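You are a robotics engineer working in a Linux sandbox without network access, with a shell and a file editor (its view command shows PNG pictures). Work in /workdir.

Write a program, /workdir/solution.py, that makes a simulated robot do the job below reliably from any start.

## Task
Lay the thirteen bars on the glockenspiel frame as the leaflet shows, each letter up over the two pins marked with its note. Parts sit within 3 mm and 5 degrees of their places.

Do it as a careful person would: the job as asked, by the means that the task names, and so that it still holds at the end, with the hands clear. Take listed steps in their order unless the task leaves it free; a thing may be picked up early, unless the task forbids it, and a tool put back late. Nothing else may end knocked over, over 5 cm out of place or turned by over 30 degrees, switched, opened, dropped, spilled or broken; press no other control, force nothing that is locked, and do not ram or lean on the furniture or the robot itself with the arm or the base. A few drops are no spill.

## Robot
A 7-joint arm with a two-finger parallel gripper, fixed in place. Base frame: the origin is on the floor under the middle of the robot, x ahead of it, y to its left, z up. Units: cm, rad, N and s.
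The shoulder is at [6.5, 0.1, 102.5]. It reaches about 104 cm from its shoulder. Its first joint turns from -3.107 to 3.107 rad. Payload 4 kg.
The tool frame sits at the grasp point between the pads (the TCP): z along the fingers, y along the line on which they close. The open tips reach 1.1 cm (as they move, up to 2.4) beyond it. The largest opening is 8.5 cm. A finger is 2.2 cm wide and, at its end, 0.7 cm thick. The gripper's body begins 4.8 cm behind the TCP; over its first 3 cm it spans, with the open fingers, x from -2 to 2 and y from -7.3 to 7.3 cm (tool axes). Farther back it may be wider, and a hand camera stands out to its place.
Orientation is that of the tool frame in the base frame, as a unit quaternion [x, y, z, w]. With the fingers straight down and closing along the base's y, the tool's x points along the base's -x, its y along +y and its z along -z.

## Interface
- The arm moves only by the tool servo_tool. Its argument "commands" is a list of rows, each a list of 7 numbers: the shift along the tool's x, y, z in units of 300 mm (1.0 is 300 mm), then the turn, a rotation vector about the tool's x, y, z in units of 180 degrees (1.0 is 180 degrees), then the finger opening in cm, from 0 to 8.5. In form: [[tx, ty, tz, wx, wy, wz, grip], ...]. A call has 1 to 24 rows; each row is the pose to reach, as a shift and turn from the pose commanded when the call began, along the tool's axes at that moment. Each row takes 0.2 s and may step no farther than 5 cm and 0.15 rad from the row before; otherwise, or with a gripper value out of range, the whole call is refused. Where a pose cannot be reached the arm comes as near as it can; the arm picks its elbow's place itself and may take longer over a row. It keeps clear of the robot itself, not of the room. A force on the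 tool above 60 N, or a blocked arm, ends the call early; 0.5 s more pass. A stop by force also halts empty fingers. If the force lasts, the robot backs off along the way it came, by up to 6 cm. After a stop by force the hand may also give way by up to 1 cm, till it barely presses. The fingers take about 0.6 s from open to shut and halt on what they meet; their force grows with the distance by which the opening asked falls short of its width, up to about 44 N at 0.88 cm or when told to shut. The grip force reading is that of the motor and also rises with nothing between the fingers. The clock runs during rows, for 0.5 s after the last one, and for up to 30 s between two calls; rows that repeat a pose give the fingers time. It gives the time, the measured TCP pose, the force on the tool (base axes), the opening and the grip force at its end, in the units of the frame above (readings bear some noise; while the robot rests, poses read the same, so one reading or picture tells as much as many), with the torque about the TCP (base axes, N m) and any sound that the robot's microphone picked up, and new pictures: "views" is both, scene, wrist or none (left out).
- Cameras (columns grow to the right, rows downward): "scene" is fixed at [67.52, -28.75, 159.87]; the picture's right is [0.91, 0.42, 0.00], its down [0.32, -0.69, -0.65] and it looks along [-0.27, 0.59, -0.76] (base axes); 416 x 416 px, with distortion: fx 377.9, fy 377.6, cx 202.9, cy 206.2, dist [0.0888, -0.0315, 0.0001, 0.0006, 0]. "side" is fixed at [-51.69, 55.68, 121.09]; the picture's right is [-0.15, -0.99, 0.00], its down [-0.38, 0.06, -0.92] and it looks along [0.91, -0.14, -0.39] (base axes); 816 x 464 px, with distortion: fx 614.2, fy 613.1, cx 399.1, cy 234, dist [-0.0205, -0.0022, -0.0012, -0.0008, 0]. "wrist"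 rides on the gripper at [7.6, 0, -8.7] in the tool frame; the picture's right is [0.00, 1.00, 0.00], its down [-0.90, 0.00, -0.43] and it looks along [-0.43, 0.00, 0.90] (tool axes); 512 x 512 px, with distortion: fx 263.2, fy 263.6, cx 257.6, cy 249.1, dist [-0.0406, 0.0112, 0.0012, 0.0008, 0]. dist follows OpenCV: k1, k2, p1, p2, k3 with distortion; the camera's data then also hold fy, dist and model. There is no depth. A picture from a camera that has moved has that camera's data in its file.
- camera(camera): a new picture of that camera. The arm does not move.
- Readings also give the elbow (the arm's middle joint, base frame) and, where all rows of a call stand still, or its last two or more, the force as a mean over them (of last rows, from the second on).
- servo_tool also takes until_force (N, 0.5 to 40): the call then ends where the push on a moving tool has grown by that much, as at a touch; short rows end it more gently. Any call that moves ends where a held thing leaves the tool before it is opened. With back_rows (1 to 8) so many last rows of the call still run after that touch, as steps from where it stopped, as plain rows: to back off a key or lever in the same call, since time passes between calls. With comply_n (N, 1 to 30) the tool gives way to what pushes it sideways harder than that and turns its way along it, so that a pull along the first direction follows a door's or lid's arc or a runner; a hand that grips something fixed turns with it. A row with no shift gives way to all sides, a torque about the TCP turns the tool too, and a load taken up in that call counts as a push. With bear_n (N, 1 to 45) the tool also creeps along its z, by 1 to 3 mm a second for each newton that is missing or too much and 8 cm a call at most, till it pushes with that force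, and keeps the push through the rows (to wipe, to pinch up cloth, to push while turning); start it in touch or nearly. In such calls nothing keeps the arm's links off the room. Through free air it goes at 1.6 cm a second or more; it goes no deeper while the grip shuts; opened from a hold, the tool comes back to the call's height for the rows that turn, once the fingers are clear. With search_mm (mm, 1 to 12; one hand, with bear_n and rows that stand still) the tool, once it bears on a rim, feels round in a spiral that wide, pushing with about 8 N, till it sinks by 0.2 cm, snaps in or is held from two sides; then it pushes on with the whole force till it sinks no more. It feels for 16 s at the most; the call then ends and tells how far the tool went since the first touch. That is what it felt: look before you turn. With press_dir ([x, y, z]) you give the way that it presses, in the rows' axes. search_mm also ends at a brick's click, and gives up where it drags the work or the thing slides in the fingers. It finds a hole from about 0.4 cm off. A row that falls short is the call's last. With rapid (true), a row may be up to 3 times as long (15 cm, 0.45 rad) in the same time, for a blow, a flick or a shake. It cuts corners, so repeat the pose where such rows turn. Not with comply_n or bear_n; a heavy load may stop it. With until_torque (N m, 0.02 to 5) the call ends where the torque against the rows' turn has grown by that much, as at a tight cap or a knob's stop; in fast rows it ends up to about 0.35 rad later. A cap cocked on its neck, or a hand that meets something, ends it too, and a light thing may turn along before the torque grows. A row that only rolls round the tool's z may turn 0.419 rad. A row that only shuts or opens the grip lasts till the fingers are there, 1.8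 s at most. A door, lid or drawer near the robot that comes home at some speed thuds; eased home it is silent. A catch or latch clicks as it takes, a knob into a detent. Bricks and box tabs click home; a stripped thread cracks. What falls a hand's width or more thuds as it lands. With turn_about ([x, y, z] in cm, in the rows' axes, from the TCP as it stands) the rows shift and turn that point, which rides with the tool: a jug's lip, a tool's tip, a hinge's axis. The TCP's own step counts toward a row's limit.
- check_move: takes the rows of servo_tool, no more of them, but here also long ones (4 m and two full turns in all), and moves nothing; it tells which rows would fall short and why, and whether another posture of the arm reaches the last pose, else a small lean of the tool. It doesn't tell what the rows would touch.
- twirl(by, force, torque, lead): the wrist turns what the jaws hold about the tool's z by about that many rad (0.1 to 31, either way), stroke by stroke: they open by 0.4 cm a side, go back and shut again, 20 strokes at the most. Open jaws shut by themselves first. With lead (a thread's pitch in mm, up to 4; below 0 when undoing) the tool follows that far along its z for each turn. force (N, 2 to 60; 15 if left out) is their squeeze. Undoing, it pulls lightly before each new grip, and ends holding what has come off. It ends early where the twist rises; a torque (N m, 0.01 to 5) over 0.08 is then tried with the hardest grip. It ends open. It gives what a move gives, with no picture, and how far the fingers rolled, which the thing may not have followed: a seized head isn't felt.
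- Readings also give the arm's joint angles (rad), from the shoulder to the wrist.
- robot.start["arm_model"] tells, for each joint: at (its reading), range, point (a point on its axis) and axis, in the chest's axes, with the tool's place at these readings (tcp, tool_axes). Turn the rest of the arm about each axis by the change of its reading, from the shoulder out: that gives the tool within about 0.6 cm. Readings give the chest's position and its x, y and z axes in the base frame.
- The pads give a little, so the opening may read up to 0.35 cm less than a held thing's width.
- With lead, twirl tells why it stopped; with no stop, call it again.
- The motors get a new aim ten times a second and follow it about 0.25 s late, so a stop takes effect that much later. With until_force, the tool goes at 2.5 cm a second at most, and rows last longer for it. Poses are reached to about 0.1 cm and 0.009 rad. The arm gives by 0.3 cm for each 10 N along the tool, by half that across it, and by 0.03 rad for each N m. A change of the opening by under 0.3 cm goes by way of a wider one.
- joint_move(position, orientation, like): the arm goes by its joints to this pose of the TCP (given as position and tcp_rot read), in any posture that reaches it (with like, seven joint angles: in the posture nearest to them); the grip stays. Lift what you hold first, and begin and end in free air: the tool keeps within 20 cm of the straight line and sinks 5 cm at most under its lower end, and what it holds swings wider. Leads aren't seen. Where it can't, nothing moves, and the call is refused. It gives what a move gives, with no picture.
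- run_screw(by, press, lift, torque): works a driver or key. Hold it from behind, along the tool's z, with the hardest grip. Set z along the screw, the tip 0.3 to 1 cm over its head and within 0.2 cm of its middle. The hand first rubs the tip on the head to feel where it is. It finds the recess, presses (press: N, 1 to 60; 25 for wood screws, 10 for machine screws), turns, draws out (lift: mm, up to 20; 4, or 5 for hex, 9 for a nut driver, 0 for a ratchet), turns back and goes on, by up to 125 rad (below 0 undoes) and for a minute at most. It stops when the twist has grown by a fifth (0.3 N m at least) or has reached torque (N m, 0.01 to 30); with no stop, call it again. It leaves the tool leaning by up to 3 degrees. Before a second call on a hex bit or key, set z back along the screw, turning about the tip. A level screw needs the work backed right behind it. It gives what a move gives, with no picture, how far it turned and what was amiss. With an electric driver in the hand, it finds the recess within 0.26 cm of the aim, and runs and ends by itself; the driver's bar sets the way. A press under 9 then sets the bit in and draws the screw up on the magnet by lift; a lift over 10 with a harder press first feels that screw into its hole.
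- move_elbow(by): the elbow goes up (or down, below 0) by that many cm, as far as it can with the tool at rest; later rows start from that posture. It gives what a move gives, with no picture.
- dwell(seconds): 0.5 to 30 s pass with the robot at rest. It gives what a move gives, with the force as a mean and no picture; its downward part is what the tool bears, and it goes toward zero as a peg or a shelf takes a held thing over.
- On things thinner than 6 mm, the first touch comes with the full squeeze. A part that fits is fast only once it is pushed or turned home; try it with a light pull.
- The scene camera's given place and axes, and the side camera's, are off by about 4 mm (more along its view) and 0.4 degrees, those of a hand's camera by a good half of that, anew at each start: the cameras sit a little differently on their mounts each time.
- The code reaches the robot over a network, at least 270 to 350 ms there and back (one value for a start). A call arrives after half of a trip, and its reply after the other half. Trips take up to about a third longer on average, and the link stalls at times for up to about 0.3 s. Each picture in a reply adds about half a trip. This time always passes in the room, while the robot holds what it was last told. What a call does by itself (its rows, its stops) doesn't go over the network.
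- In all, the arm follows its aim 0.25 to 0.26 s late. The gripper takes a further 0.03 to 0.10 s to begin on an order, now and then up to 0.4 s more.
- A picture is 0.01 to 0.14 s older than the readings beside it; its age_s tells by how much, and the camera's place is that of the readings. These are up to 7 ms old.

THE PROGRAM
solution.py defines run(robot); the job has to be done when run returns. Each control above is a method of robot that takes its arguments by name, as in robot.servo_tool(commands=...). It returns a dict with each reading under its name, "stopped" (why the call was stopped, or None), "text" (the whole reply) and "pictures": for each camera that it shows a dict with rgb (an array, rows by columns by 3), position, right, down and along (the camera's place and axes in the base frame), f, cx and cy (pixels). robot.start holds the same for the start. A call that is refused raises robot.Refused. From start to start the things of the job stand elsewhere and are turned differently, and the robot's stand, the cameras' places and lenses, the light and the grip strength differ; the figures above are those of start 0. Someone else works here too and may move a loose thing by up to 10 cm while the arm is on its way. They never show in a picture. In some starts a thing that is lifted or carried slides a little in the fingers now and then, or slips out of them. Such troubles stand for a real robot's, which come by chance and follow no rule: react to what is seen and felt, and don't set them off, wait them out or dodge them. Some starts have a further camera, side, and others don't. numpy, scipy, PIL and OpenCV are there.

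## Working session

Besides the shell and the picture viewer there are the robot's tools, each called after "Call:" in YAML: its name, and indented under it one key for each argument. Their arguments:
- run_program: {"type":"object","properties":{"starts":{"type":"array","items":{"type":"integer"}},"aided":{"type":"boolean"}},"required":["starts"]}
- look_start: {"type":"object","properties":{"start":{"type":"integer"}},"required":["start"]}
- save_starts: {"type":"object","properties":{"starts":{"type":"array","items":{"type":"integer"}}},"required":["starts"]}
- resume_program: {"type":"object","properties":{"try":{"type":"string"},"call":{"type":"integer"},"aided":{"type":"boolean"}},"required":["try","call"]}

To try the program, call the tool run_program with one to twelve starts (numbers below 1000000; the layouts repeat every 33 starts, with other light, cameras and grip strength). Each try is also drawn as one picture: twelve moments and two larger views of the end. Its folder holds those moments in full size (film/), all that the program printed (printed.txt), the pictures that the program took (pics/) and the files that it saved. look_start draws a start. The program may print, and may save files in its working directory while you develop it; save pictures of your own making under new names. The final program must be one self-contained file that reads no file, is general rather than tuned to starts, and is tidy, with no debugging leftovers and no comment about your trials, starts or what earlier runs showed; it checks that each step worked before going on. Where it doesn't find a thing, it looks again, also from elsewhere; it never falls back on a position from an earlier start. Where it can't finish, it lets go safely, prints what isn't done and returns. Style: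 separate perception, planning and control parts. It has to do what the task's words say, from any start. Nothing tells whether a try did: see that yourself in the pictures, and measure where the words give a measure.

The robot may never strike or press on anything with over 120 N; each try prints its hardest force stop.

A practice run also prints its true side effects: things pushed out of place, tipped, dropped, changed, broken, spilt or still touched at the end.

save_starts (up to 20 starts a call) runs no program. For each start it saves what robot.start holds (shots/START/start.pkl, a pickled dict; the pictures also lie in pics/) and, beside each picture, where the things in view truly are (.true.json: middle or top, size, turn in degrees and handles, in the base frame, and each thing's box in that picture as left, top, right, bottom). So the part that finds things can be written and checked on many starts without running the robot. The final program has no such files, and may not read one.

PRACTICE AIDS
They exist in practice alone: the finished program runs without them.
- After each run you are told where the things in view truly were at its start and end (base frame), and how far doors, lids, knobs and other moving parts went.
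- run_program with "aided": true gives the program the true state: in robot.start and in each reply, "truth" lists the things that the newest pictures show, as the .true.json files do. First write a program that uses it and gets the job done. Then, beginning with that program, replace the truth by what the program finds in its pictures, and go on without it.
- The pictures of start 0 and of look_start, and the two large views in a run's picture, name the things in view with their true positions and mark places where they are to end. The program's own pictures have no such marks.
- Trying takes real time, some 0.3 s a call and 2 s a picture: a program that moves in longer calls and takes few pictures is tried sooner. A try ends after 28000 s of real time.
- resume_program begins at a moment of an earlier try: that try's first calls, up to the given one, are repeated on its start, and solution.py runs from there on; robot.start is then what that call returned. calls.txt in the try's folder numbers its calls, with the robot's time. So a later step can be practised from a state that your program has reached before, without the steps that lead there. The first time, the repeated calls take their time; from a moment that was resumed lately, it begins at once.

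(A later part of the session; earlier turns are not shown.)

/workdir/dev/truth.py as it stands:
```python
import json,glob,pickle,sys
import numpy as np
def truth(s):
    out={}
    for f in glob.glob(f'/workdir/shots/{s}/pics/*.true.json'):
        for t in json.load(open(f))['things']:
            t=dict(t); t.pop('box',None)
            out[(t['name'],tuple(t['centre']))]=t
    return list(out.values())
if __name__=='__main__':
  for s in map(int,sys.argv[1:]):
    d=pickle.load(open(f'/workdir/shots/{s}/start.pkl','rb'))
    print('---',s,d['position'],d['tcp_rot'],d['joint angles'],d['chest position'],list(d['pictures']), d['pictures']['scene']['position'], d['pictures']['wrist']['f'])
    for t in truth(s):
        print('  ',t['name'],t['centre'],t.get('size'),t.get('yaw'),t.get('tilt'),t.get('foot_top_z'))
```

```bash
cd /workdir; cat > dev/summ.py <<'E'
import sys; sys.path.insert(0,'/workdir/dev')
from truth import *
for s in range(23):
    d=pickle.load(open(f'/workdir/shots/{s}/start.pkl','rb'))
    T=truth(s)
    bars=[t for t in T if 'note bar' in t['name']]
    fr=[t for t in T if 'frame' in t['name']]
    bars.sort(key=lambda t:t['centre'][0]-t['centre'][1])
    print(s,np.round(d['position']),'cam',np.round(d['pictures']['scene']['position']),[ (f['centre'],f['yaw']) for f in fr],[t['size'][1] for t in bars], {t['tilt'] for t in bars},{t['centre'][2] for t in bars}, bars[3]['centre'][:2],bars[0]['yaw'],bars[10]['centre'][:2],bars[10]['yaw'], d['pictures']['wrist']['f'],d['pictures']['wrist']['cx'], np.round(d['pictures']['wrist']['position']-d['position'],2))
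E
python3 dev/summ.py
```

```text
0 [  0.  48. 101.] cam [ 68. -29. 160.] [] [10.0, 8.4, 11.2, 9.2, 10.9, 7.9, 9.4, 8.6, 10.3, 9.7, 8.2, 8.9, 10.6] {0} {77.9} [16.3, 60.7] -57.0 [66.3, 11.6] -42.0 263.2 257.6 [-7.53  0.08  8.79]
1 [ -1.  46. 105.] cam [-13.  55. 171.] [] [10.0, 8.4, 11.2, 9.2, 10.9, 7.9, 9.4, 8.6, 10.3, 9.7, 8.2, 8.9, 10.6] {0} {77.9} [20.1, 63.6] -48.0 [67.3, 14.1] -31.0 263.2 257.6 [-7.54  0.08  8.76]
2 [ 47.  27. 102.] cam [-28.  65. 149.] [([53.0, 46.0, 77.9], -45.0)] [10.0, 8.4, 11.2, 9.2, 10.9, 7.9, 9.4, 8.6, 10.3, 9.7, 8.2, 8.9, 10.6] {0} {77.9} [22.3, 61.9] -36.0 [70.4, 14.5] -49.0 263.2 257.6 [-7.5   0.02  8.79]
3 [ 34.  31. 105.] cam [ 83. -31. 140.] [([49.5, 49.5, 77.9], -45.0)] [10.0, 8.4, 11.2, 9.2, 10.9, 7.9, 9.4, 8.6, 10.3, 9.7, 8.2, 8.9, 10.6] {0} {77.9} [19.1, 63.1] -48.0 [67.5, 16.5] -44.0 263.2 257.6 [-7.62  0.03  8.76]
4 [ 22.  38. 107.] cam [ 54. -28. 162.] [([46.0, 46.0, 77.9], -45.0)] [10.0, 8.4, 11.2, 9.2, 10.9, 7.9, 9.4, 8.6, 10.3, 9.7, 8.2, 8.9, 10.6] {0} {77.9} [18.0, 63.3] -47.0 [64.1, 13.3] -47.0 263.2 257.6 [-7.58 -0.08  8.77]
5 [ 47.  28. 102.] cam [-50.  62. 189.] [([42.4, 42.4, 77.9], -45.0)] [10.0, 8.4, 11.2, 9.2, 10.9, 7.9, 9.4, 8.6, 10.3, 9.7, 8.2, 8.9, 10.6] {0} {77.9} [12.2, 55.6] -54.0 [62.1, 8.2] -32.0 263.2 257.6 [-7.66 -0.03  8.77]
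6 [ 42.  20. 104.] cam [-20.  54. 167.] [([49.5, 49.5, 77.9], -45.0)] [10.0, 8.4, 11.2, 9.2, 10.9, 7.9, 9.4, 8.6, 10.3, 9.7, 8.2, 8.9, 10.6] {0} {77.9} [19.2, 65.3] -57.0 [64.6, 17.5] -43.0 263.2 257.6 [-7.6  -0.04  8.77]
7 [ 37.  33. 103.] cam [ 61. -65. 173.] [([60.1, 45.9, 77.9], -45.0)] [10.0, 8.4, 11.2, 9.2, 10.9, 7.9, 9.4, 8.6, 10.3, 9.7, 8.2, 8.9, 10.6] {0} {77.9} [27.2, 62.4] -32.0 [76.1, 14.1] -33.0 263.2 257.6 [-7.64  0.07  8.78]
8 [  4.  46. 100.] cam [ 67. -32. 166.] [] [10.0, 8.4, 11.2, 9.2, 10.9, 7.9, 9.4, 8.6, 10.3, 9.7, 8.2, 8.9, 10.6] {0} {77.9} [15.8, 49.6] -45.0 [66.1, 0.5] -35.0 263.2 257.6 [-7.56  0.11  8.81]
9 [ 17.  43. 108.] cam [ 59. -61. 176.] [] [10.0, 8.4, 11.2, 9.2, 10.9, 7.9, 9.4, 8.6, 10.3, 9.7, 8.2, 8.9, 10.6] {0} {77.9} [26.6, 62.0] -47.0 [74.7, 15.6] -53.0 263.2 257.6 [-7.49 -0.03  8.76]
10 [ 36.  27. 107.] cam [-93.  66. 199.] [([49.5, 49.5, 77.9], -45.0)] [10.0, 8.4, 11.2, 9.2, 10.9, 7.9, 9.4, 8.6, 10.3, 9.7, 8.2, 8.9, 10.6] {0} {77.9} [18.6, 64.6] -60.0 [71.0, 15.9] -41.0 263.2 257.6 [-7.5   0.06  8.8 ]
11 [ 37.  28. 110.] cam [-31.  42. 149.] [([53.0, 53.0, 77.9], -45.0)] [10.0, 8.4, 11.2, 9.2, 10.9, 7.9, 9.4, 8.6, 10.3, 9.7, 8.2, 8.9, 10.6] {0} {77.9} [23.8, 66.0] -44.0 [67.1, 18.9] -50.0 263.2 257.6 [-7.59 -0.08  8.78]
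12 [ 46.   4. 103.] cam [-29.  38. 165.] [] [10.0, 8.4, 11.2, 9.2, 10.9, 7.9, 9.4, 8.6, 10.3, 9.7, 8.2, 8.9, 10.6] {0} {77.9} [14.4, 57.9] -41.0 [60.8, 5.3] -55.0 263.2 257.6 [-7.58  0.07  8.77]
13 [ 34.  32. 110.] cam [-20.  38. 171.] [([42.4, 49.5, 77.9], -45.0)] [10.0, 8.4, 11.2, 9.2, 10.9, 7.9, 9.4, 8.6, 10.3, 9.7, 8.2, 8.9, 10.6] {0} {77.9} [13.4, 63.3] -39.0 [59.2, 15.1] -44.0 263.2 257.6 [-7.59  0.1   8.83]
14 [ 41.  21. 109.] cam [-49.  54. 194.] [] [10.0, 8.4, 11.2, 9.2, 10.9, 7.9, 9.4, 8.6, 10.3, 9.7, 8.2, 8.9, 10.6] {0} {77.9} [11.6, 62.0] -50.0 [61.5, 13.2] -29.0 263.2 257.6 [-7.48  0.01  8.78]
15 [ 34.  31. 100.] cam [ 74. -22. 158.] [([56.6, 49.5, 77.9], -45.0)] [10.0, 8.4, 11.2, 9.2, 10.9, 7.9, 9.4, 8.6, 10.3, 9.7, 8.2, 8.9, 10.6] {0} {77.9} [28.3, 64.9] -45.0 [70.2, 15.6] -51.0 263.2 257.6 [-7.59 -0.08  8.76]
16 [ 45.  30. 106.] cam [ 64. -63. 174.] [([49.5, 49.5, 77.9], -45.0)] [10.0, 8.4, 11.2, 9.2, 10.9, 7.9, 9.4, 8.6, 10.3, 9.7, 8.2, 8.9, 10.6] {0} {77.9} [14.2, 65.8] -37.0 [66.1, 12.9] -51.0 263.2 257.6 [-7.59 -0.07  8.77]
17 [ 47.  26. 102.] cam [-38.  42. 156.] [] [10.0, 8.4, 11.2, 9.2, 10.9, 7.9, 9.4, 8.6, 10.3, 9.7, 8.2, 8.9, 10.6] {0} {77.9} [13.0, 55.7] -57.0 [63.2, 7.8] -35.0 263.2 257.6 [-7.62  0.02  8.79]
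18 [ 21.  44. 102.] cam [ 66. -78. 222.] [] [10.0, 8.4, 11.2, 9.2, 10.9, 7.9, 9.4, 8.6, 10.3, 9.7, 8.2, 8.9, 10.6] {0} {77.9} [20.2, 55.8] -44.0 [68.7, 7.0] -39.0 263.2 257.6 [-7.62  0.08  8.79]
19 [ -3.  37. 109.] cam [ 73. -61. 168.] [] [10.0, 8.4, 11.2, 9.2, 10.9, 7.9, 9.4, 8.6, 10.3, 9.7, 8.2, 8.9, 10.6] {0} {77.9} [18.5, 64.7] -37.0 [67.6, 20.4] -43.0 263.2 257.6 [-7.53 -0.04  8.8 ]
20 [ 21.  31. 110.] cam [-82.  71. 158.] [([35.4, 49.5, 77.9], -45.0)] [10.0, 8.4, 11.2, 9.2, 10.9, 7.9, 9.4, 8.6, 10.3, 9.7, 8.2, 8.9, 10.6] {0} {77.9} [4.3, 64.0] -31.0 [57.5, 14.9] -39.0 263.2 257.6 [-7.6   0.06  8.75]
21 [ 45.  13. 107.] cam [-22.  44. 167.] [] [10.0, 8.4, 11.2, 9.2, 10.9, 7.9, 9.4, 8.6, 10.3, 9.7, 8.2, 8.9, 10.6] {0} {77.9} [13.8, 66.4] -47.0 [63.6, 22.6] -42.0 263.2 257.6 [-7.64  0.06  8.79]
22 [ 10.  36. 111.] cam [ 55. -12. 171.] [] [10.0, 8.4, 11.2, 9.2, 10.9, 7.9, 9.4, 8.6, 10.3, 9.7, 8.2, 8.9, 10.6] {0} {77.9} [13.7, 68.8] -33.0 [62.7, 18.9] -32.0 263.2 257.6 [-7.55 -0.13  8.8 ]
```

```bash
cd /workdir; cat > dev/explore_base.py <<'E'
import numpy as np, pickle
from scipy.spatial.transform import Rotation as Rot

def tool_rot(yaw, pitch=0.0):
    c,s=np.cos(yaw),np.sin(yaw)
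    R=np.array([[-c,-s,0],[-s,c,0],[0,0,-1.0]])
    return R@Rot.from_rotvec([0,pitch,0]).as_matrix()

class Arm:
    def __init__(s,robot):
        s.r=robot; s.last=robot.start
        s.p=np.array(robot.start['position'],float); s.R=Rot.from_quat(robot.start['tcp_rot']).as_matrix(); s.grip=8.5
        s.log=[]
    def move(s,p,R=None,grip=None,views='none',step=4.0,hold=0,**kw):
        p=np.array(p,float); R=s.R if R is None else R
        if grip is not None: s.grip=grip
        d=s.R.T@(p-s.p); w=Rot.from_matrix(s.R.T@R).as_rotvec()
        n=int(max(1,np.ceil(np.linalg.norm(d)/step),np.ceil(np.linalg.norm(w)/0.13)))
        rows=[[*(d*k/n/30),*(w*k/n/np.pi),s.grip] for k in range(1,n+1)]
        rows+= [rows[-1]]*hold
        out=s.r.servo_tool(commands=[[float(v) for v in r] for r in rows],views=views,**kw)
        s.p,s.R=p,R; s.last=out
        if out['stopped']:
            s.p=np.array(out['position'],float)
        Rm=Rot.from_quat(out['tcp_rot']).as_matrix()
        print('move',np.round(p,2),'err',np.round(np.array(out['position'])-p,3),np.round(Rot.from_matrix(Rm@R.T).as_rotvec(),4),'gap',out['finger_gap'],out['gripper_force'],'F',out['force'],out['stopped'],out['clock'])
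        s.log.append({k:v for k,v in out.items()})
        return out
    def save(s):
        pickle.dump(s.log,open('log.pkl','wb'))
E
cat dev/explore_base.py > solution.py; cat >> solution.py <<'E'

def run(robot):
    a=Arm(robot)
    T=robot.start['truth']
    F=np.array([42.4,42.4,0]); ex=np.array([1,-1,0])/2**.5; ey=np.array([1,1,0])/2**.5
    y=np.pi/4
    def at(u,v,z): return F+u*ex+v*ey+[0,0,z]
    o=a.move(at(0,-5,100),tool_rot(y),views='both',hold=2)
    print(o['text']); print(o.keys()); print({k:v for k,v in o['pictures']['wrist'].items() if k!='rgb'})
    a.move(at(0,0,92),tool_rot(y),views='wrist',hold=2)
    a.move(at(0,0,85),tool_rot(y),views='wrist',hold=2)
    a.move(at(-7,-4,84),tool_rot(y),views='wrist',hold=2)
    a.move(at(7,-4,84),tool_rot(y),views='wrist',hold=2)
    a.move(at(5,4,84),tool_rot(y),views='wrist',hold=2)
    a.move(at(-6,4,84),tool_rot(y),views='wrist',hold=2)
    a.move(at(-6,-2,88),tool_rot(y),hold=2)
    a.move(at(-6,-2,88),tool_rot(y+0.7),views='wrist',hold=2)
    a.move(at(6,-2,88),tool_rot(y-0.7),views='wrist',hold=2)
    a.move(at(0,0,95),tool_rot(y),hold=2)
    a.move(at(-7,3,97),tool_rot(y,-0.6),views='wrist',hold=2)
    a.move(at(7,3,97),tool_rot(y,-0.6),views='wrist',hold=2)
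    a.move(at(7,3,90),tool_rot(y,-0.5),views='wrist',hold=2)
    a.move(at(0,-3,95),tool_rot(y),hold=2)
    a.move([60,9.5,92],tool_rot(np.radians(56)),views='wrist',hold=2)
    a.move([56,12,83],tool_rot(np.radians(56)),views='wrist',hold=2)
    a.move([64,7,83],tool_rot(np.radians(56)),views='wrist',hold=2)
    a.move([64,7,95],tool_rot(np.radians(56)),hold=2)
    a.move(at(0,-5,95),tool_rot(y),hold=2)
    a.move([12.2,55.6,92],tool_rot(np.radians(38)),views='wrist',hold=2)
    a.move([9.5,58.5,83],tool_rot(np.radians(36)),views='wrist',hold=2)
    a.move([14.7,52.4,83],tool_rot(np.radians(37)),views='wrist',hold=2)
    o=a.move([14.7,52.4,83],tool_rot(np.radians(37)),grip=3.4,views='both',hold=4)
    o=a.move([14.7,52.4,83],tool_rot(np.radians(37)),grip=2.0,views='both',hold=4)
    print(o['truth'])
    a.save()
E
```

```text
(no output)
```

Call:
run_program:
  starts: [5]
  aided: true

```text
start 5: the program ran to its end; ended at 67 s after 25 calls; force stops 0; side effects: bar rest is still touched; bar is still touched; bar is still touched; picture: runs/004_start5/film.png
truly, at the start (base frame, cm): natural note bar middle [9.5, 58.5, 77.9], turned -54.0 degrees; sharp note bar middle [14.7, 52.4, 77.9], turned -53.0 degrees; natural note bar middle [69.8, 2.9, 77.9], turned -34.0 degrees; sharp note bar middle [54.0, 13.1, 77.9], turned -32.0 degrees; natural note bar middle [4.8, 65.1, 77.9], turned -54.0 degrees; natural note bar middle [58.2, 10.9, 77.9], turned -35.0 degrees; sharp note bar middle [19.5, 45.9, 77.9], turned -51.0 degrees; natural note bar middle [12.2, 55.6, 77.9], turned -50.0 degrees; sharp note bar middle [65.9, 5.6, 77.9], turned -37.0 degrees; natural note bar middle [50.1, 15.7, 77.9], turned -35.0 degrees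; sharp note bar middle [7.3, 61.9, 77.9], turned -51.0 degrees; natural note bar middle [62.1, 8.2, 77.9], turned -32.0 degrees; natural note bar middle [17.0, 49.0, 77.9], turned -54.0 degrees; drive pedal footswitch middle [60.7, 30.3, 80.6], slid to -0.0 (shut 0.0, open 0.2); glockenspiel frame middle [42.4, 42.4, 77.9], turned -45.0 degrees; drive gain knob middle [64.6, 36.6, 80.3], turned to 135.0 degrees (shut 0.0, open 270.0)
truly, at the end (base frame, cm): natural note bar middle [12.2, 55.1, 78.0], turned -54.0 degrees; sharp note bar middle [15.9, 50.8, 77.9], turned -55.0 degrees; natural note bar middle [69.8, 2.9, 77.9], turned -34.0 degrees; sharp note bar middle [54.0, 13.1, 77.9], turned -32.0 degrees; natural note bar middle [10.1, 58.4, 77.9], turned -54.0 degrees; natural note bar middle [58.2, 10.9, 77.9], turned -35.0 degrees; sharp note bar middle [19.4, 45.9, 77.9], turned -51.0 degrees; natural note bar middle [14.6, 52.4, 77.9], turned -55.0 degrees; sharp note bar middle [65.9, 5.6, 77.9], turned -37.0 degrees; natural note bar middle [50.1, 15.7, 77.9], turned -35.0 degrees; sharp note bar middle [11.3, 56.8, 77.9], turned -54.0 degrees; natural note bar middle [62.1, 8.2, 77.9], turned -32.0 degrees; natural note bar middle [17.0, 49.0, 77.9], turned -54.0 degrees; bar rest middle [12.2, 55.6, 76.8], turned -52.0 degrees; metronome switch middle [21.7, 73.3, 79.2], turned to -12.0 degrees (shut -12.0, open 12.0); tempo dial middle [26.1, 70.4, 79.5], turned to 67.5 degrees (shut 0.0, open 270.0)
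truly, parts that move: drive pedal footswitch slides from 0 (shut) to 2 (open) mm: -0 at the start, -0 to -0 on the way, -0 at the end; drive gain knob turns from 0 (shut) to 270 (open) degrees: 135 at the start, 135 to 135 on the way, 135 at the end; tempo dial turns from 0 (shut) to 270 (open) degrees: 67.5 at the start, 67.5 to 67.5 on the way, 67.5 at the end; echo pedal footswitch slides from 0 (shut) to 2 (open) mm: -0 at the start, -0 to -0 on the way, -0 at the end; metronome switch turns from -12 (shut) to 12 (open) degrees: -12 at the start, -12 to -12 on the way, -12 at the end
044 -0.0175] gap 8.4 6.9 F [-2.4, -2.2, 23.2] None 59.2
move [14.7 52.4 83. ] err [-3.47  4.22 -5.25] [ 0.0038 -0.0051 -0.0175] gap 8.4 6.8 F [-2.0, -5.2, 23.5] None 66.2
[{'name': 'natural note bar', 'centre': [12.2, 55.1, 78.0], 'size': [2.0, 11.2, 0.5], 'yaw': -54.0, 'tilt': 0, 'foot_top_z': [77.7, 78.2]}, {'name': 'sharp note bar', 'centre': [15.9, 50.8, 77.9], 'size': [2.0, 10.9, 0.5], 'yaw': -55.0, 'tilt': 0, 'foot_top_z': [77.7, 78.2]}, {'name': 'natural note bar', 'centre': [69.8, 2.9, 77.9], 'size': [2.0, 10.6, 0.5], 'yaw': -34.0, 'tilt': 0, 'foot_top_z': [77.7, 78.2]}, {'name': 'sharp note bar', 'centre': [54.0, 13.1, 77.9], 'size': [2.0, 10.3, 0.5], 'yaw': -32.0, 'tilt': 0, 'foot_top_z': [77.7, 78.2]}, {'name': 'natural note bar', 'centre': [10.1, 58.4, 77.9], 'size': [2.0, 10.0, 0.5], 'yaw': -54.0, 'tilt': 0, 'foot_top_z': [77.7, 78.2]}, {'name': 'natural note bar', 'centre': [58.2, 10.9, 77.9], 'size': [2.0, 9.7, 0.5], 'yaw': -35.0, 'tilt': 0, 'foot_top_z': [77.7, 78.2]}, {'name': 'sharp note bar', 'centre': [19.4, 45.9, 77.9], 'size': [2.0, 9.4, 0.5], 'yaw': -51.0, 'tilt': 0, 'foot_top_z': [77.7, 78.2]}, {'name': 'natural note bar', 'centre': [14.6, 52.4, 77.9], 'size': [2.0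, 9.2, 0.5], 'yaw': -55.0, 'tilt': 0, 'foot_top_z': [77.7, 78.2]}, {'name': 'sharp note bar', 'centre': [65.9, 5.6, 77.9], 'size': [2.0, 8.9, 0.5], 'yaw': -37.0, 'tilt': 0, 'foot_top_z': [77.7, 78.2]}, {'name': 'natural note bar', 'centre': [50.1, 15.7, 77.9], 'size': [2.0, 8.6, 0.5], 'yaw': -35.0, 'tilt': 0, 'foot_top_z': [77.7, 78.2]}, {'name': 'sharp note bar', 'centre': [11.3, 56.8, 77.9], 'size': [2.0, 8.4, 0.5], 'yaw': -54.0, 'tilt': 0, 'foot_top_z': [77.7, 78.2]}, {'name': 'natural note bar', 'centre': [62.1, 8.2, 77.9], 'size': [2.0, 8.2, 0.5], 'yaw': -32.0, 'tilt': 0, 'foot_top_z': [77.7, 78.2]}, {'name': 'natural note bar', 'centre': [17.0, 49.0, 77.9], 'size': [2.0, 7.9, 0.5], 'yaw': -54.0, 'tilt': 0, 'foot_top_z': [77.7, 78.2]}, {'name': 'bar rest', 'centre': [12.2, 55.6, 76.8], 'size': [29.0, 15.0, 1.7], 'yaw': -52.0, 'tilt': 0, 'foot_top_z': [76.0, 77.7]}, {'name': 'metronome switch', 'centre': [21.7, 73.3, 79.2], 'handles': [[22.1, 73.7, 79.5]], 'moves': 'turns', 'axis': [-0.71, 0.71, 0.0], 'pivot': [21.7, 73.3, 79.0], 'now': -12.0, 'shut_open': [-12.0, 12.0]}, {'name': 'tempo dial', 'centre': [26.1, 70.4, 79.5], 'handles': [[26.1, 70.4, 79.6]], 'moves': 'turns', 'axis': [0.0, 0.0, -1.0], 'pivot': [26.1, 70.4, 78.8], 'now': 67.5, 'shut_open': [0.0, 270.0]}]
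```

```bash
cd /workdir; ls runs/004_start5 runs/004_start5/pics; cut -c1-250 runs/004_start5/printed.txt; cut -c1-200 runs/004_start5/calls.txt
```

```text
runs/004_start5:
calls.txt
film
film.png
log.pkl
pics
printed.txt
solution.py

runs/004_start5/pics:
000_scene.json
000_scene.png
000_side.json
000_side.png
000_wrist.json
000_wrist.png
001_scene.json
001_scene.png
001_wrist.json
001_wrist.png
002_wrist.json
002_wrist.png
003_wrist.json
003_wrist.png
004_wrist.json
004_wrist.png
006_wrist.json
006_wrist.png
007_wrist.json
007_wrist.png
008_wrist.json
008_wrist.png
011_wrist.json
011_wrist.png
012_wrist.json
012_wrist.png
015_wrist.json
015_wrist.png
016_wrist.json
016_wrist.png
018_wrist.json
018_wrist.png
020_wrist.json
020_wrist.png
022_wrist.json
022_wrist.png
023_wrist.json
023_wrist.png
027_wrist.json
027_wrist.png
028_wrist.json
028_wrist.png
029_wrist.json
029_wrist.png
031_scene.json
031_scene.png
031_wrist.json
031_wrist.png
032_scene.json
032_scene.png
032_wrist.json
032_wrist.png
move [ 38.86  38.86 100.  ] err [ 0.116 -0.144  0.06 ] [-0.0026  0.0011 -0.004 ] gap 8.52 0.1 F [-0.4, 0.5, 0.6] None 2.5
clock: 2.5
position: [38.98, 38.72, 100.06]
tcp_rot: [-0.381, 0.925, -0.001, -0.001]
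force: [-0.4, 0.5, 0.6]
mean force: [-0.63, 0.41, -0.2]
wrist_torque: [0.01, -0.03, 0.0]
finger_gap: 8.52
gripper_force: 0.1
joint angles: [0.578, 0.564, -0.497, 1.309, 0.264, 1.337, 2.854]
elbow: [24.81, 11.73, 138.24]
joints allow a turn about the tool's z of: [6.283, -0.698]
chest position: [-0.02, -0.01, 102.48]
chest axes: [[1.0, 0.0, 0.0], [0.0, 1.0, 0.0], [0.0, 0.0, 1.0]]
dict_keys(['stopped', 'text', 'clock', 'position', 'tcp_rot', 'force', 'mean force', 'wrist_torque', 'finger_gap', 'gripper_force', 'joint angles', 'elbow', "joints allow a turn about the tool's z of", 'chest position', 'chest axes', 'truth', 'pictur
{'position': array([ 33.55,  33.36, 108.89]), 'right': array([-7.046e-01,  7.096e-01,  1.000e-04]), 'down': array([0.6411, 0.6365, 0.4288]), 'along': array([ 0.3042,  0.3022, -0.9034]), 'f': 263.2, 'cx': 257.6, 'cy': 249.1, 'fy': 263.6, 'dist': array
move [42.4 42.4 92. ] err [ 0.   -0.04  0.12] [-0.0008  0.0018 -0.004 ] gap 8.52 0.0 F [0.3, 0.5, 0.1] None 4.7
move [42.4 42.4 85. ] err [-0.09 -0.07  0.09] [-0.0026  0.0011 -0.004 ] gap 8.52 0.0 F [-0.3, 0.1, -0.7] None 6.5
move [34.62 44.52 84.  ] err [-0.012  0.019  0.1  ] [-0.0008  0.0018 -0.004 ] gap 8.52 0.0 F [-0.3, -0.3, -0.1] None 8.4
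move [44.52 34.62 84.  ] err [-0.081 -0.152  0.11 ] [-0.0026  0.0011 -0.004 ] gap 8.52 0.0 F [-0.2, 0.4, 0.1] None 10.6
move [48.76 41.69 84.  ] err [-0.034  0.067  0.14 ] [-0.0026  0.0011 -0.004 ] gap 8.52 0.0 F [-0.4, 0.2, -0.6] None 12.6
move [40.99 49.47 84.  ] err [0.034 0.089 0.01 ] [-0.0008  0.0018 -0.004 ] gap 8.52 0.0 F [-1.6, 0.9, 0.1] None 14.6
move [36.74 45.23 88.  ] err [ 0.027 -0.028  0.01 ] [-0.0008  0.0018 -0.004 ] gap 8.52 0.1 F [1.0, 0.7, 1.3] None 16.4
move [36.74 45.23 88.  ] err [ 0.047  0.002 -0.01 ] [-0.0014  0.0015 -0.0009] gap 8.52 0.1 F [-1.1, 0.2, 1.2] None 18.9
move [45.23 36.74 88.  ] err [-0.048 -0.043  0.03 ] [-0.0019 -0.0021  0.0006] gap 8.52 0.0 F [0.0, -0.1, -0.2] None 22.5
move [42.4 42.4 95. ] err [0.02 0.01 0.08] [ 0.0018  0.0008 -0.0014] gap 8.52 0.1 F [0.4, 0.4, 0.0] None 25.1
move [39.57 49.47 97.  ] err [-0.012 -0.001  0.05 ] [ 0.0006  0.0005 -0.0031] gap 8.52 0.2 F [-0.1, 0.5, 0.2] None 27.3
move [49.47 39.57 97.  ] err [-0.051 -0.252  0.01 ] [ 0.0001  0.0003 -0.0014] gap 8.52 0.1 F [-0.6, -0.6, 0.8] None 29.5
move [49.47 39.57 90.  ] err [ 0.009 -0.192  0.03 ] [-0.0014 -0.0016  0.0019] gap 8.52 0.0 F [0.8, -0.1, -0.1] None 31.3
move [40.28 40.28 95.  ] err [-0.099  0.051 -0.1  ] [ 0.0034 -0.0029 -0.0014] gap 8.52 0.1 F [1.1, -0.7, 0.4] None 33.5
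move [60.   9.5 92. ] err [-0.64  1.26 -0.03] [ 0.      0.     -0.0098] gap 8.52 0.1 F [0.3, 0.3, 0.2] None 37.0
move [56. 12. 83.] err [-0.6   1.25  0.13] [-0.0018 -0.0009 -0.0081] gap 8.52 0.1 F [-0.4, 0.8, 0.5] None 39.0
move [64.  7. 83.] err [-3.93  3.26  0.14] [ 0.0018  0.0009 -0.0098] gap 8.52 0.1 F [0.4, 0.2, 0.5] None 40.6
move [64.  7. 95.] err [-4.16  3.38 -6.43] [ 0.0028 -0.0053 -0.0143] gap 8.52 0.0 F [0.5, 0.8, -0.2] None 42.2
move [38.86 38.86 95.  ] err [-3.774  3.516 -6.78 ] [-0.0029 -0.0034 -0.0166] gap 8.52 0.1 F [-0.1, -0.9, 0.1] None 45.6
move [12.2 55.6 92. ] err [-3.37  3.91 -6.8 ] [-0.0025 -0.0051 -0.014 ] gap 8.52 0.1 F [-0.2, -0.5, -0.4] None 48.4
move [ 9.5 58.5 83. ] err [-3.23  4.29 -3.97] [ 0.0044 -0.007  -0.0126] gap 8.81 2.2 F [1.0, -8.7, 41.6] None 50.4
move [14.7 52.4 83. ] err [-3.83  4.68 -4.94] [ 0.0297  0.012  -0.0155] gap 8.4 0.0 F [-6.2, 4.7, 25.8] None 52.4
move [14.7 52.4 83. ] err [-3.47  4.22 -5.24] [ 0.0057 -0.0044 -0.0175] gap 8.4 6.9 F [-2.4, -2.2, 23.2] None 59.2
move [14.7 52.4 83. ] err [-3.47  4.22 -5.25] [ 0.0038 -0.0051 -0.0175] gap 8.4 6.8 F [-2.0, -5.2, 23.5] None 66.2
[{'name': 'natural note bar', 'centre': [12.2, 55.1, 78.0], 'size': [2.0, 11.2, 0.5], 'yaw': -54.0, 'tilt': 0, 'foot_top_z': [77.7, 78.2]}, {'name': 'sharp note bar', 'centre': [15.9, 50.8, 77.9], 'size': [2.0, 10.9, 0.5], 'yaw': -55.0, 'tilt': 0, 'f
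1 2.5 s servo_tool
2 4.7 s servo_tool
3 6.5 s servo_tool
4 8.4 s servo_tool
5 10.6 s servo_tool
6 12.6 s servo_tool
7 14.6 s servo_tool
8 16.4 s servo_tool
9 18.9 s servo_tool
10 22.5 s servo_tool
11 25.1 s servo_tool
12 27.3 s servo_tool
13 29.5 s servo_tool
14 31.3 s servo_tool
15 33.5 s servo_tool
16 37.0 s servo_tool
17 39.0 s servo_tool
18 40.6 s servo_tool
19 42.2 s servo_tool
20 45.6 s servo_tool
21 48.4 s servo_tool
22 50.4 s servo_tool
23 52.4 s servo_tool
24 59.2 s servo_tool
25 66.2 s servo_tool
```

View /workdir/runs/004_start5/film.png

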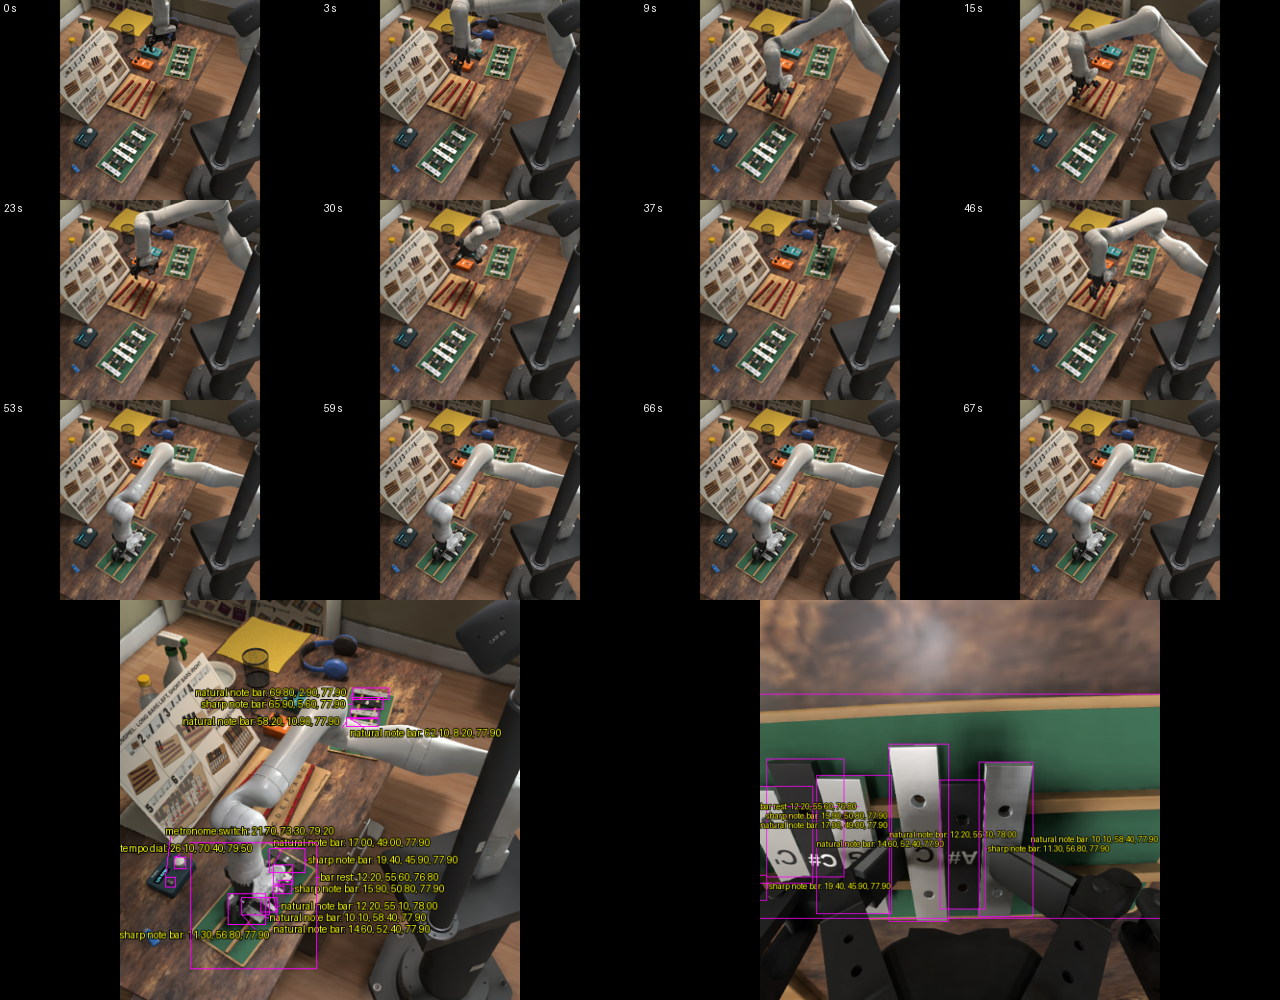

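```bash
cd /workdir; python3 -c "
import pickle
L=pickle.load(open('runs/004_start5/log.pkl','rb'))
for i,o in enumerate(L): print(i,o['joint angles'],o['elbow'],o.get(\"joints allow a turn about the tool's z of\"))
for i in (15,17,18): print(L[i]['text'])
"
python3 -c "
import cv2,numpy as np
d='runs/004_start5/pics/'
def m(ns,out,s=1.5):
    ims=[cv2.resize(cv2.imread(d+f'{n:03d}_wrist.png'),None,fx=s,fy=s,interpolation=cv2.INTER_CUBIC) for n in ns]
    cv2.imwrite(out,np.vstack([np.hstack(ims[:2]),np.hstack(ims[2:])]))
m([1,2,3,4],'dev/a.png');m([6,7,8,11],'dev/b.png');m([15,16,18,20],'dev/c.png');m([22,23,27,12],'dev/d.png')
"
```

```text
0 [0.578, 0.564, -0.497, 1.309, 0.264, 1.337, 2.854] [24.81, 11.73, 138.24] [6.283, -0.698]
1 [0.618, 0.742, -0.466, 1.255, 0.33, 1.222, 2.833] [29.26, 15.65, 133.74] [6.283, -0.524]
2 [0.632, 0.817, -0.426, 1.351, 0.354, 1.052, 2.808] [30.82, 17.58, 131.14] [6.283, -0.698]
3 [0.749, 0.775, -0.433, 1.48, 0.363, 0.969, 2.642] [27.65, 19.66, 132.67] [6.283, -0.873]
4 [0.443, 0.763, -0.487, 1.529, 0.407, 0.955, 2.869] [32.24, 11.69, 132.98] [6.283, -0.698]
5 [0.548, 0.922, -0.48, 1.178, 0.417, 1.138, 2.885] [34.6, 16.88, 128.0] [6.283, -0.349]
6 [0.738, 0.944, -0.476, 1.134, 0.417, 1.157, 2.712] [31.63, 22.38, 127.45] [6.283, -0.524]
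7 [0.705, 0.768, -0.49, 1.365, 0.374, 1.103, 2.676] [28.61, 18.2, 132.76] [6.283, -0.698]
8 [0.469, 0.97, -1.072, 1.351, 0.848, 1.307, 3.065] [37.03, 14.71, 126.68] [6.283, 0.0]
9 [0.34, 0.829, -0.78, 1.401, 0.604, 1.157, 2.026] [35.36, 9.58, 131.44] [6.283, -1.222]
10 [0.428, 0.85, -0.956, 1.192, 0.668, 1.412, 2.621] [34.74, 12.52, 130.68] [6.283, -0.524]
11 [0.52, 0.55, -0.789, 1.752, 1.091, 0.646, 2.004] [25.13, 10.19, 138.62] [6.283, -1.222]
12 [0.101, 0.559, -0.906, 1.803, 0.988, 0.522, 2.365] [27.72, 1.29, 138.21] [6.283, -0.873]
13 [0.195, 0.681, -0.81, 1.787, 1.052, 0.532, 2.321] [31.99, 4.18, 135.37] [6.283, -0.873]
14 [0.391, 0.777, -0.937, 1.332, 0.623, 1.332, 2.597] [32.91, 10.52, 132.71] [6.283, -0.698]
15 [-0.286, 1.456, -2.037, 1.309, 1.576, 2.049, 3.061] [45.72, -13.35, 108.12] [6.109, 0.0]
16 [-0.354, 1.447, -1.735, 1.548, 1.45, 1.737, 2.897] [44.66, -15.74, 108.22] [6.283, -0.175]
17 [-0.342, 1.559, -1.895, 1.391, 1.618, 1.888, 3.065] [45.37, -15.49, 103.68] [6.109, 0.0]
18 [-0.298, 1.529, -2.04, 1.349, 1.641, 2.033, 3.061] [45.54, -13.76, 104.81] [6.109, 0.0]
19 [0.349, 1.267, -1.639, 1.48, 1.276, 1.667, 2.054] [44.08, 12.51, 115.58] [6.283, -1.047]
20 [1.044, 1.3, -1.492, 1.161, 1.293, 1.613, 1.592] [27.44, 34.44, 114.48] [5.76, -1.396]
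21 [1.141, 1.398, -1.431, 1.056, 1.36, 1.539, 1.576] [24.03, 36.98, 110.53] [5.76, -1.396]
22 [0.927, 1.386, -1.449, 1.365, 1.374, 1.461, 1.497] [31.65, 32.22, 110.93] [5.934, -1.571]
23 [0.937, 1.386, -1.438, 1.351, 1.367, 1.484, 1.503] [31.4, 32.67, 111.04] [5.934, -1.571]
24 [0.937, 1.388, -1.436, 1.349, 1.367, 1.484, 1.504] [31.4, 32.67, 111.04] [5.934, -1.571]
clock: 37.0
position: [59.36, 10.76, 91.97]
tcp_rot: [-0.465, 0.885, 0.0, 0.0]
force: [0.3, 0.3, 0.2]
wrist_torque: [0.01, -0.04, 0.01]
finger_gap: 8.52
gripper_force: 0.1
joint angles: [-0.286, 1.456, -2.037, 1.309, 1.576, 2.049, 3.061]
elbow: [45.72, -13.35, 108.12]
out of reach, approached as far as the arm can: row 10 (row 10: joint 6, 7 at its end (1 is at the shoulder); short by 1.4 cm and 0.017 rad)
joints allow a turn about the tool's z of: [6.109, 0.0]
chest position: [-0.02, -0.01, 102.48]
chest axes: [[1.0, -0.0001, 0.0], [0.0001, 1.0, 0.0], [0.0, 0.0, 1.0]]
clock: 40.6
position: [60.07, 10.26, 83.14]
tcp_rot: [-0.465, 0.885, 0.001, 0.0]
force: [0.4, 0.2, 0.5]
wrist_torque: [0.01, -0.01, -0.01]
finger_gap: 8.52
gripper_force: 0.1
joint angles: [-0.342, 1.559, -1.895, 1.391, 1.618, 1.888, 3.065]
elbow: [45.37, -15.49, 103.68]
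out of reach, approached as far as the arm can: row 2 (row 2: joint 7 at its end (1 is at the shoulder); short by 0.7 cm and 0.0 rad)
joints allow a turn about the tool's z of: [6.109, 0.0]
chest position: [-0.02, -0.01, 102.48]
chest axes: [[1.0, 0.0, 0.0], [0.0, 1.0, 0.0], [0.0, 0.0, 1.0]]
clock: 42.2
position: [59.84, 10.38, 88.57]
tcp_rot: [-0.463, 0.886, 0.0, 0.003]
force: [0.5, 0.8, -0.2]
wrist_torque: [0.0, -0.02, 0.01]
finger_gap: 8.52
gripper_force: 0.0
joint angles: [-0.298, 1.529, -2.04, 1.349, 1.641, 2.033, 3.061]
elbow: [45.54, -13.76, 104.81]
out of reach, approached as far as the arm can: row 2 (row 2: joint 6, 7 at its end (1 is at the shoulder); short by 2.5 cm and 0.0 rad)
joints allow a turn about the tool's z of: [6.109, 0.0]
chest position: [-0.02, -0.01, 102.48]
chest axes: [[1.0, 0.0, 0.0], [0.0, 1.0, 0.0], [0.0, 0.0, 1.0]]
```

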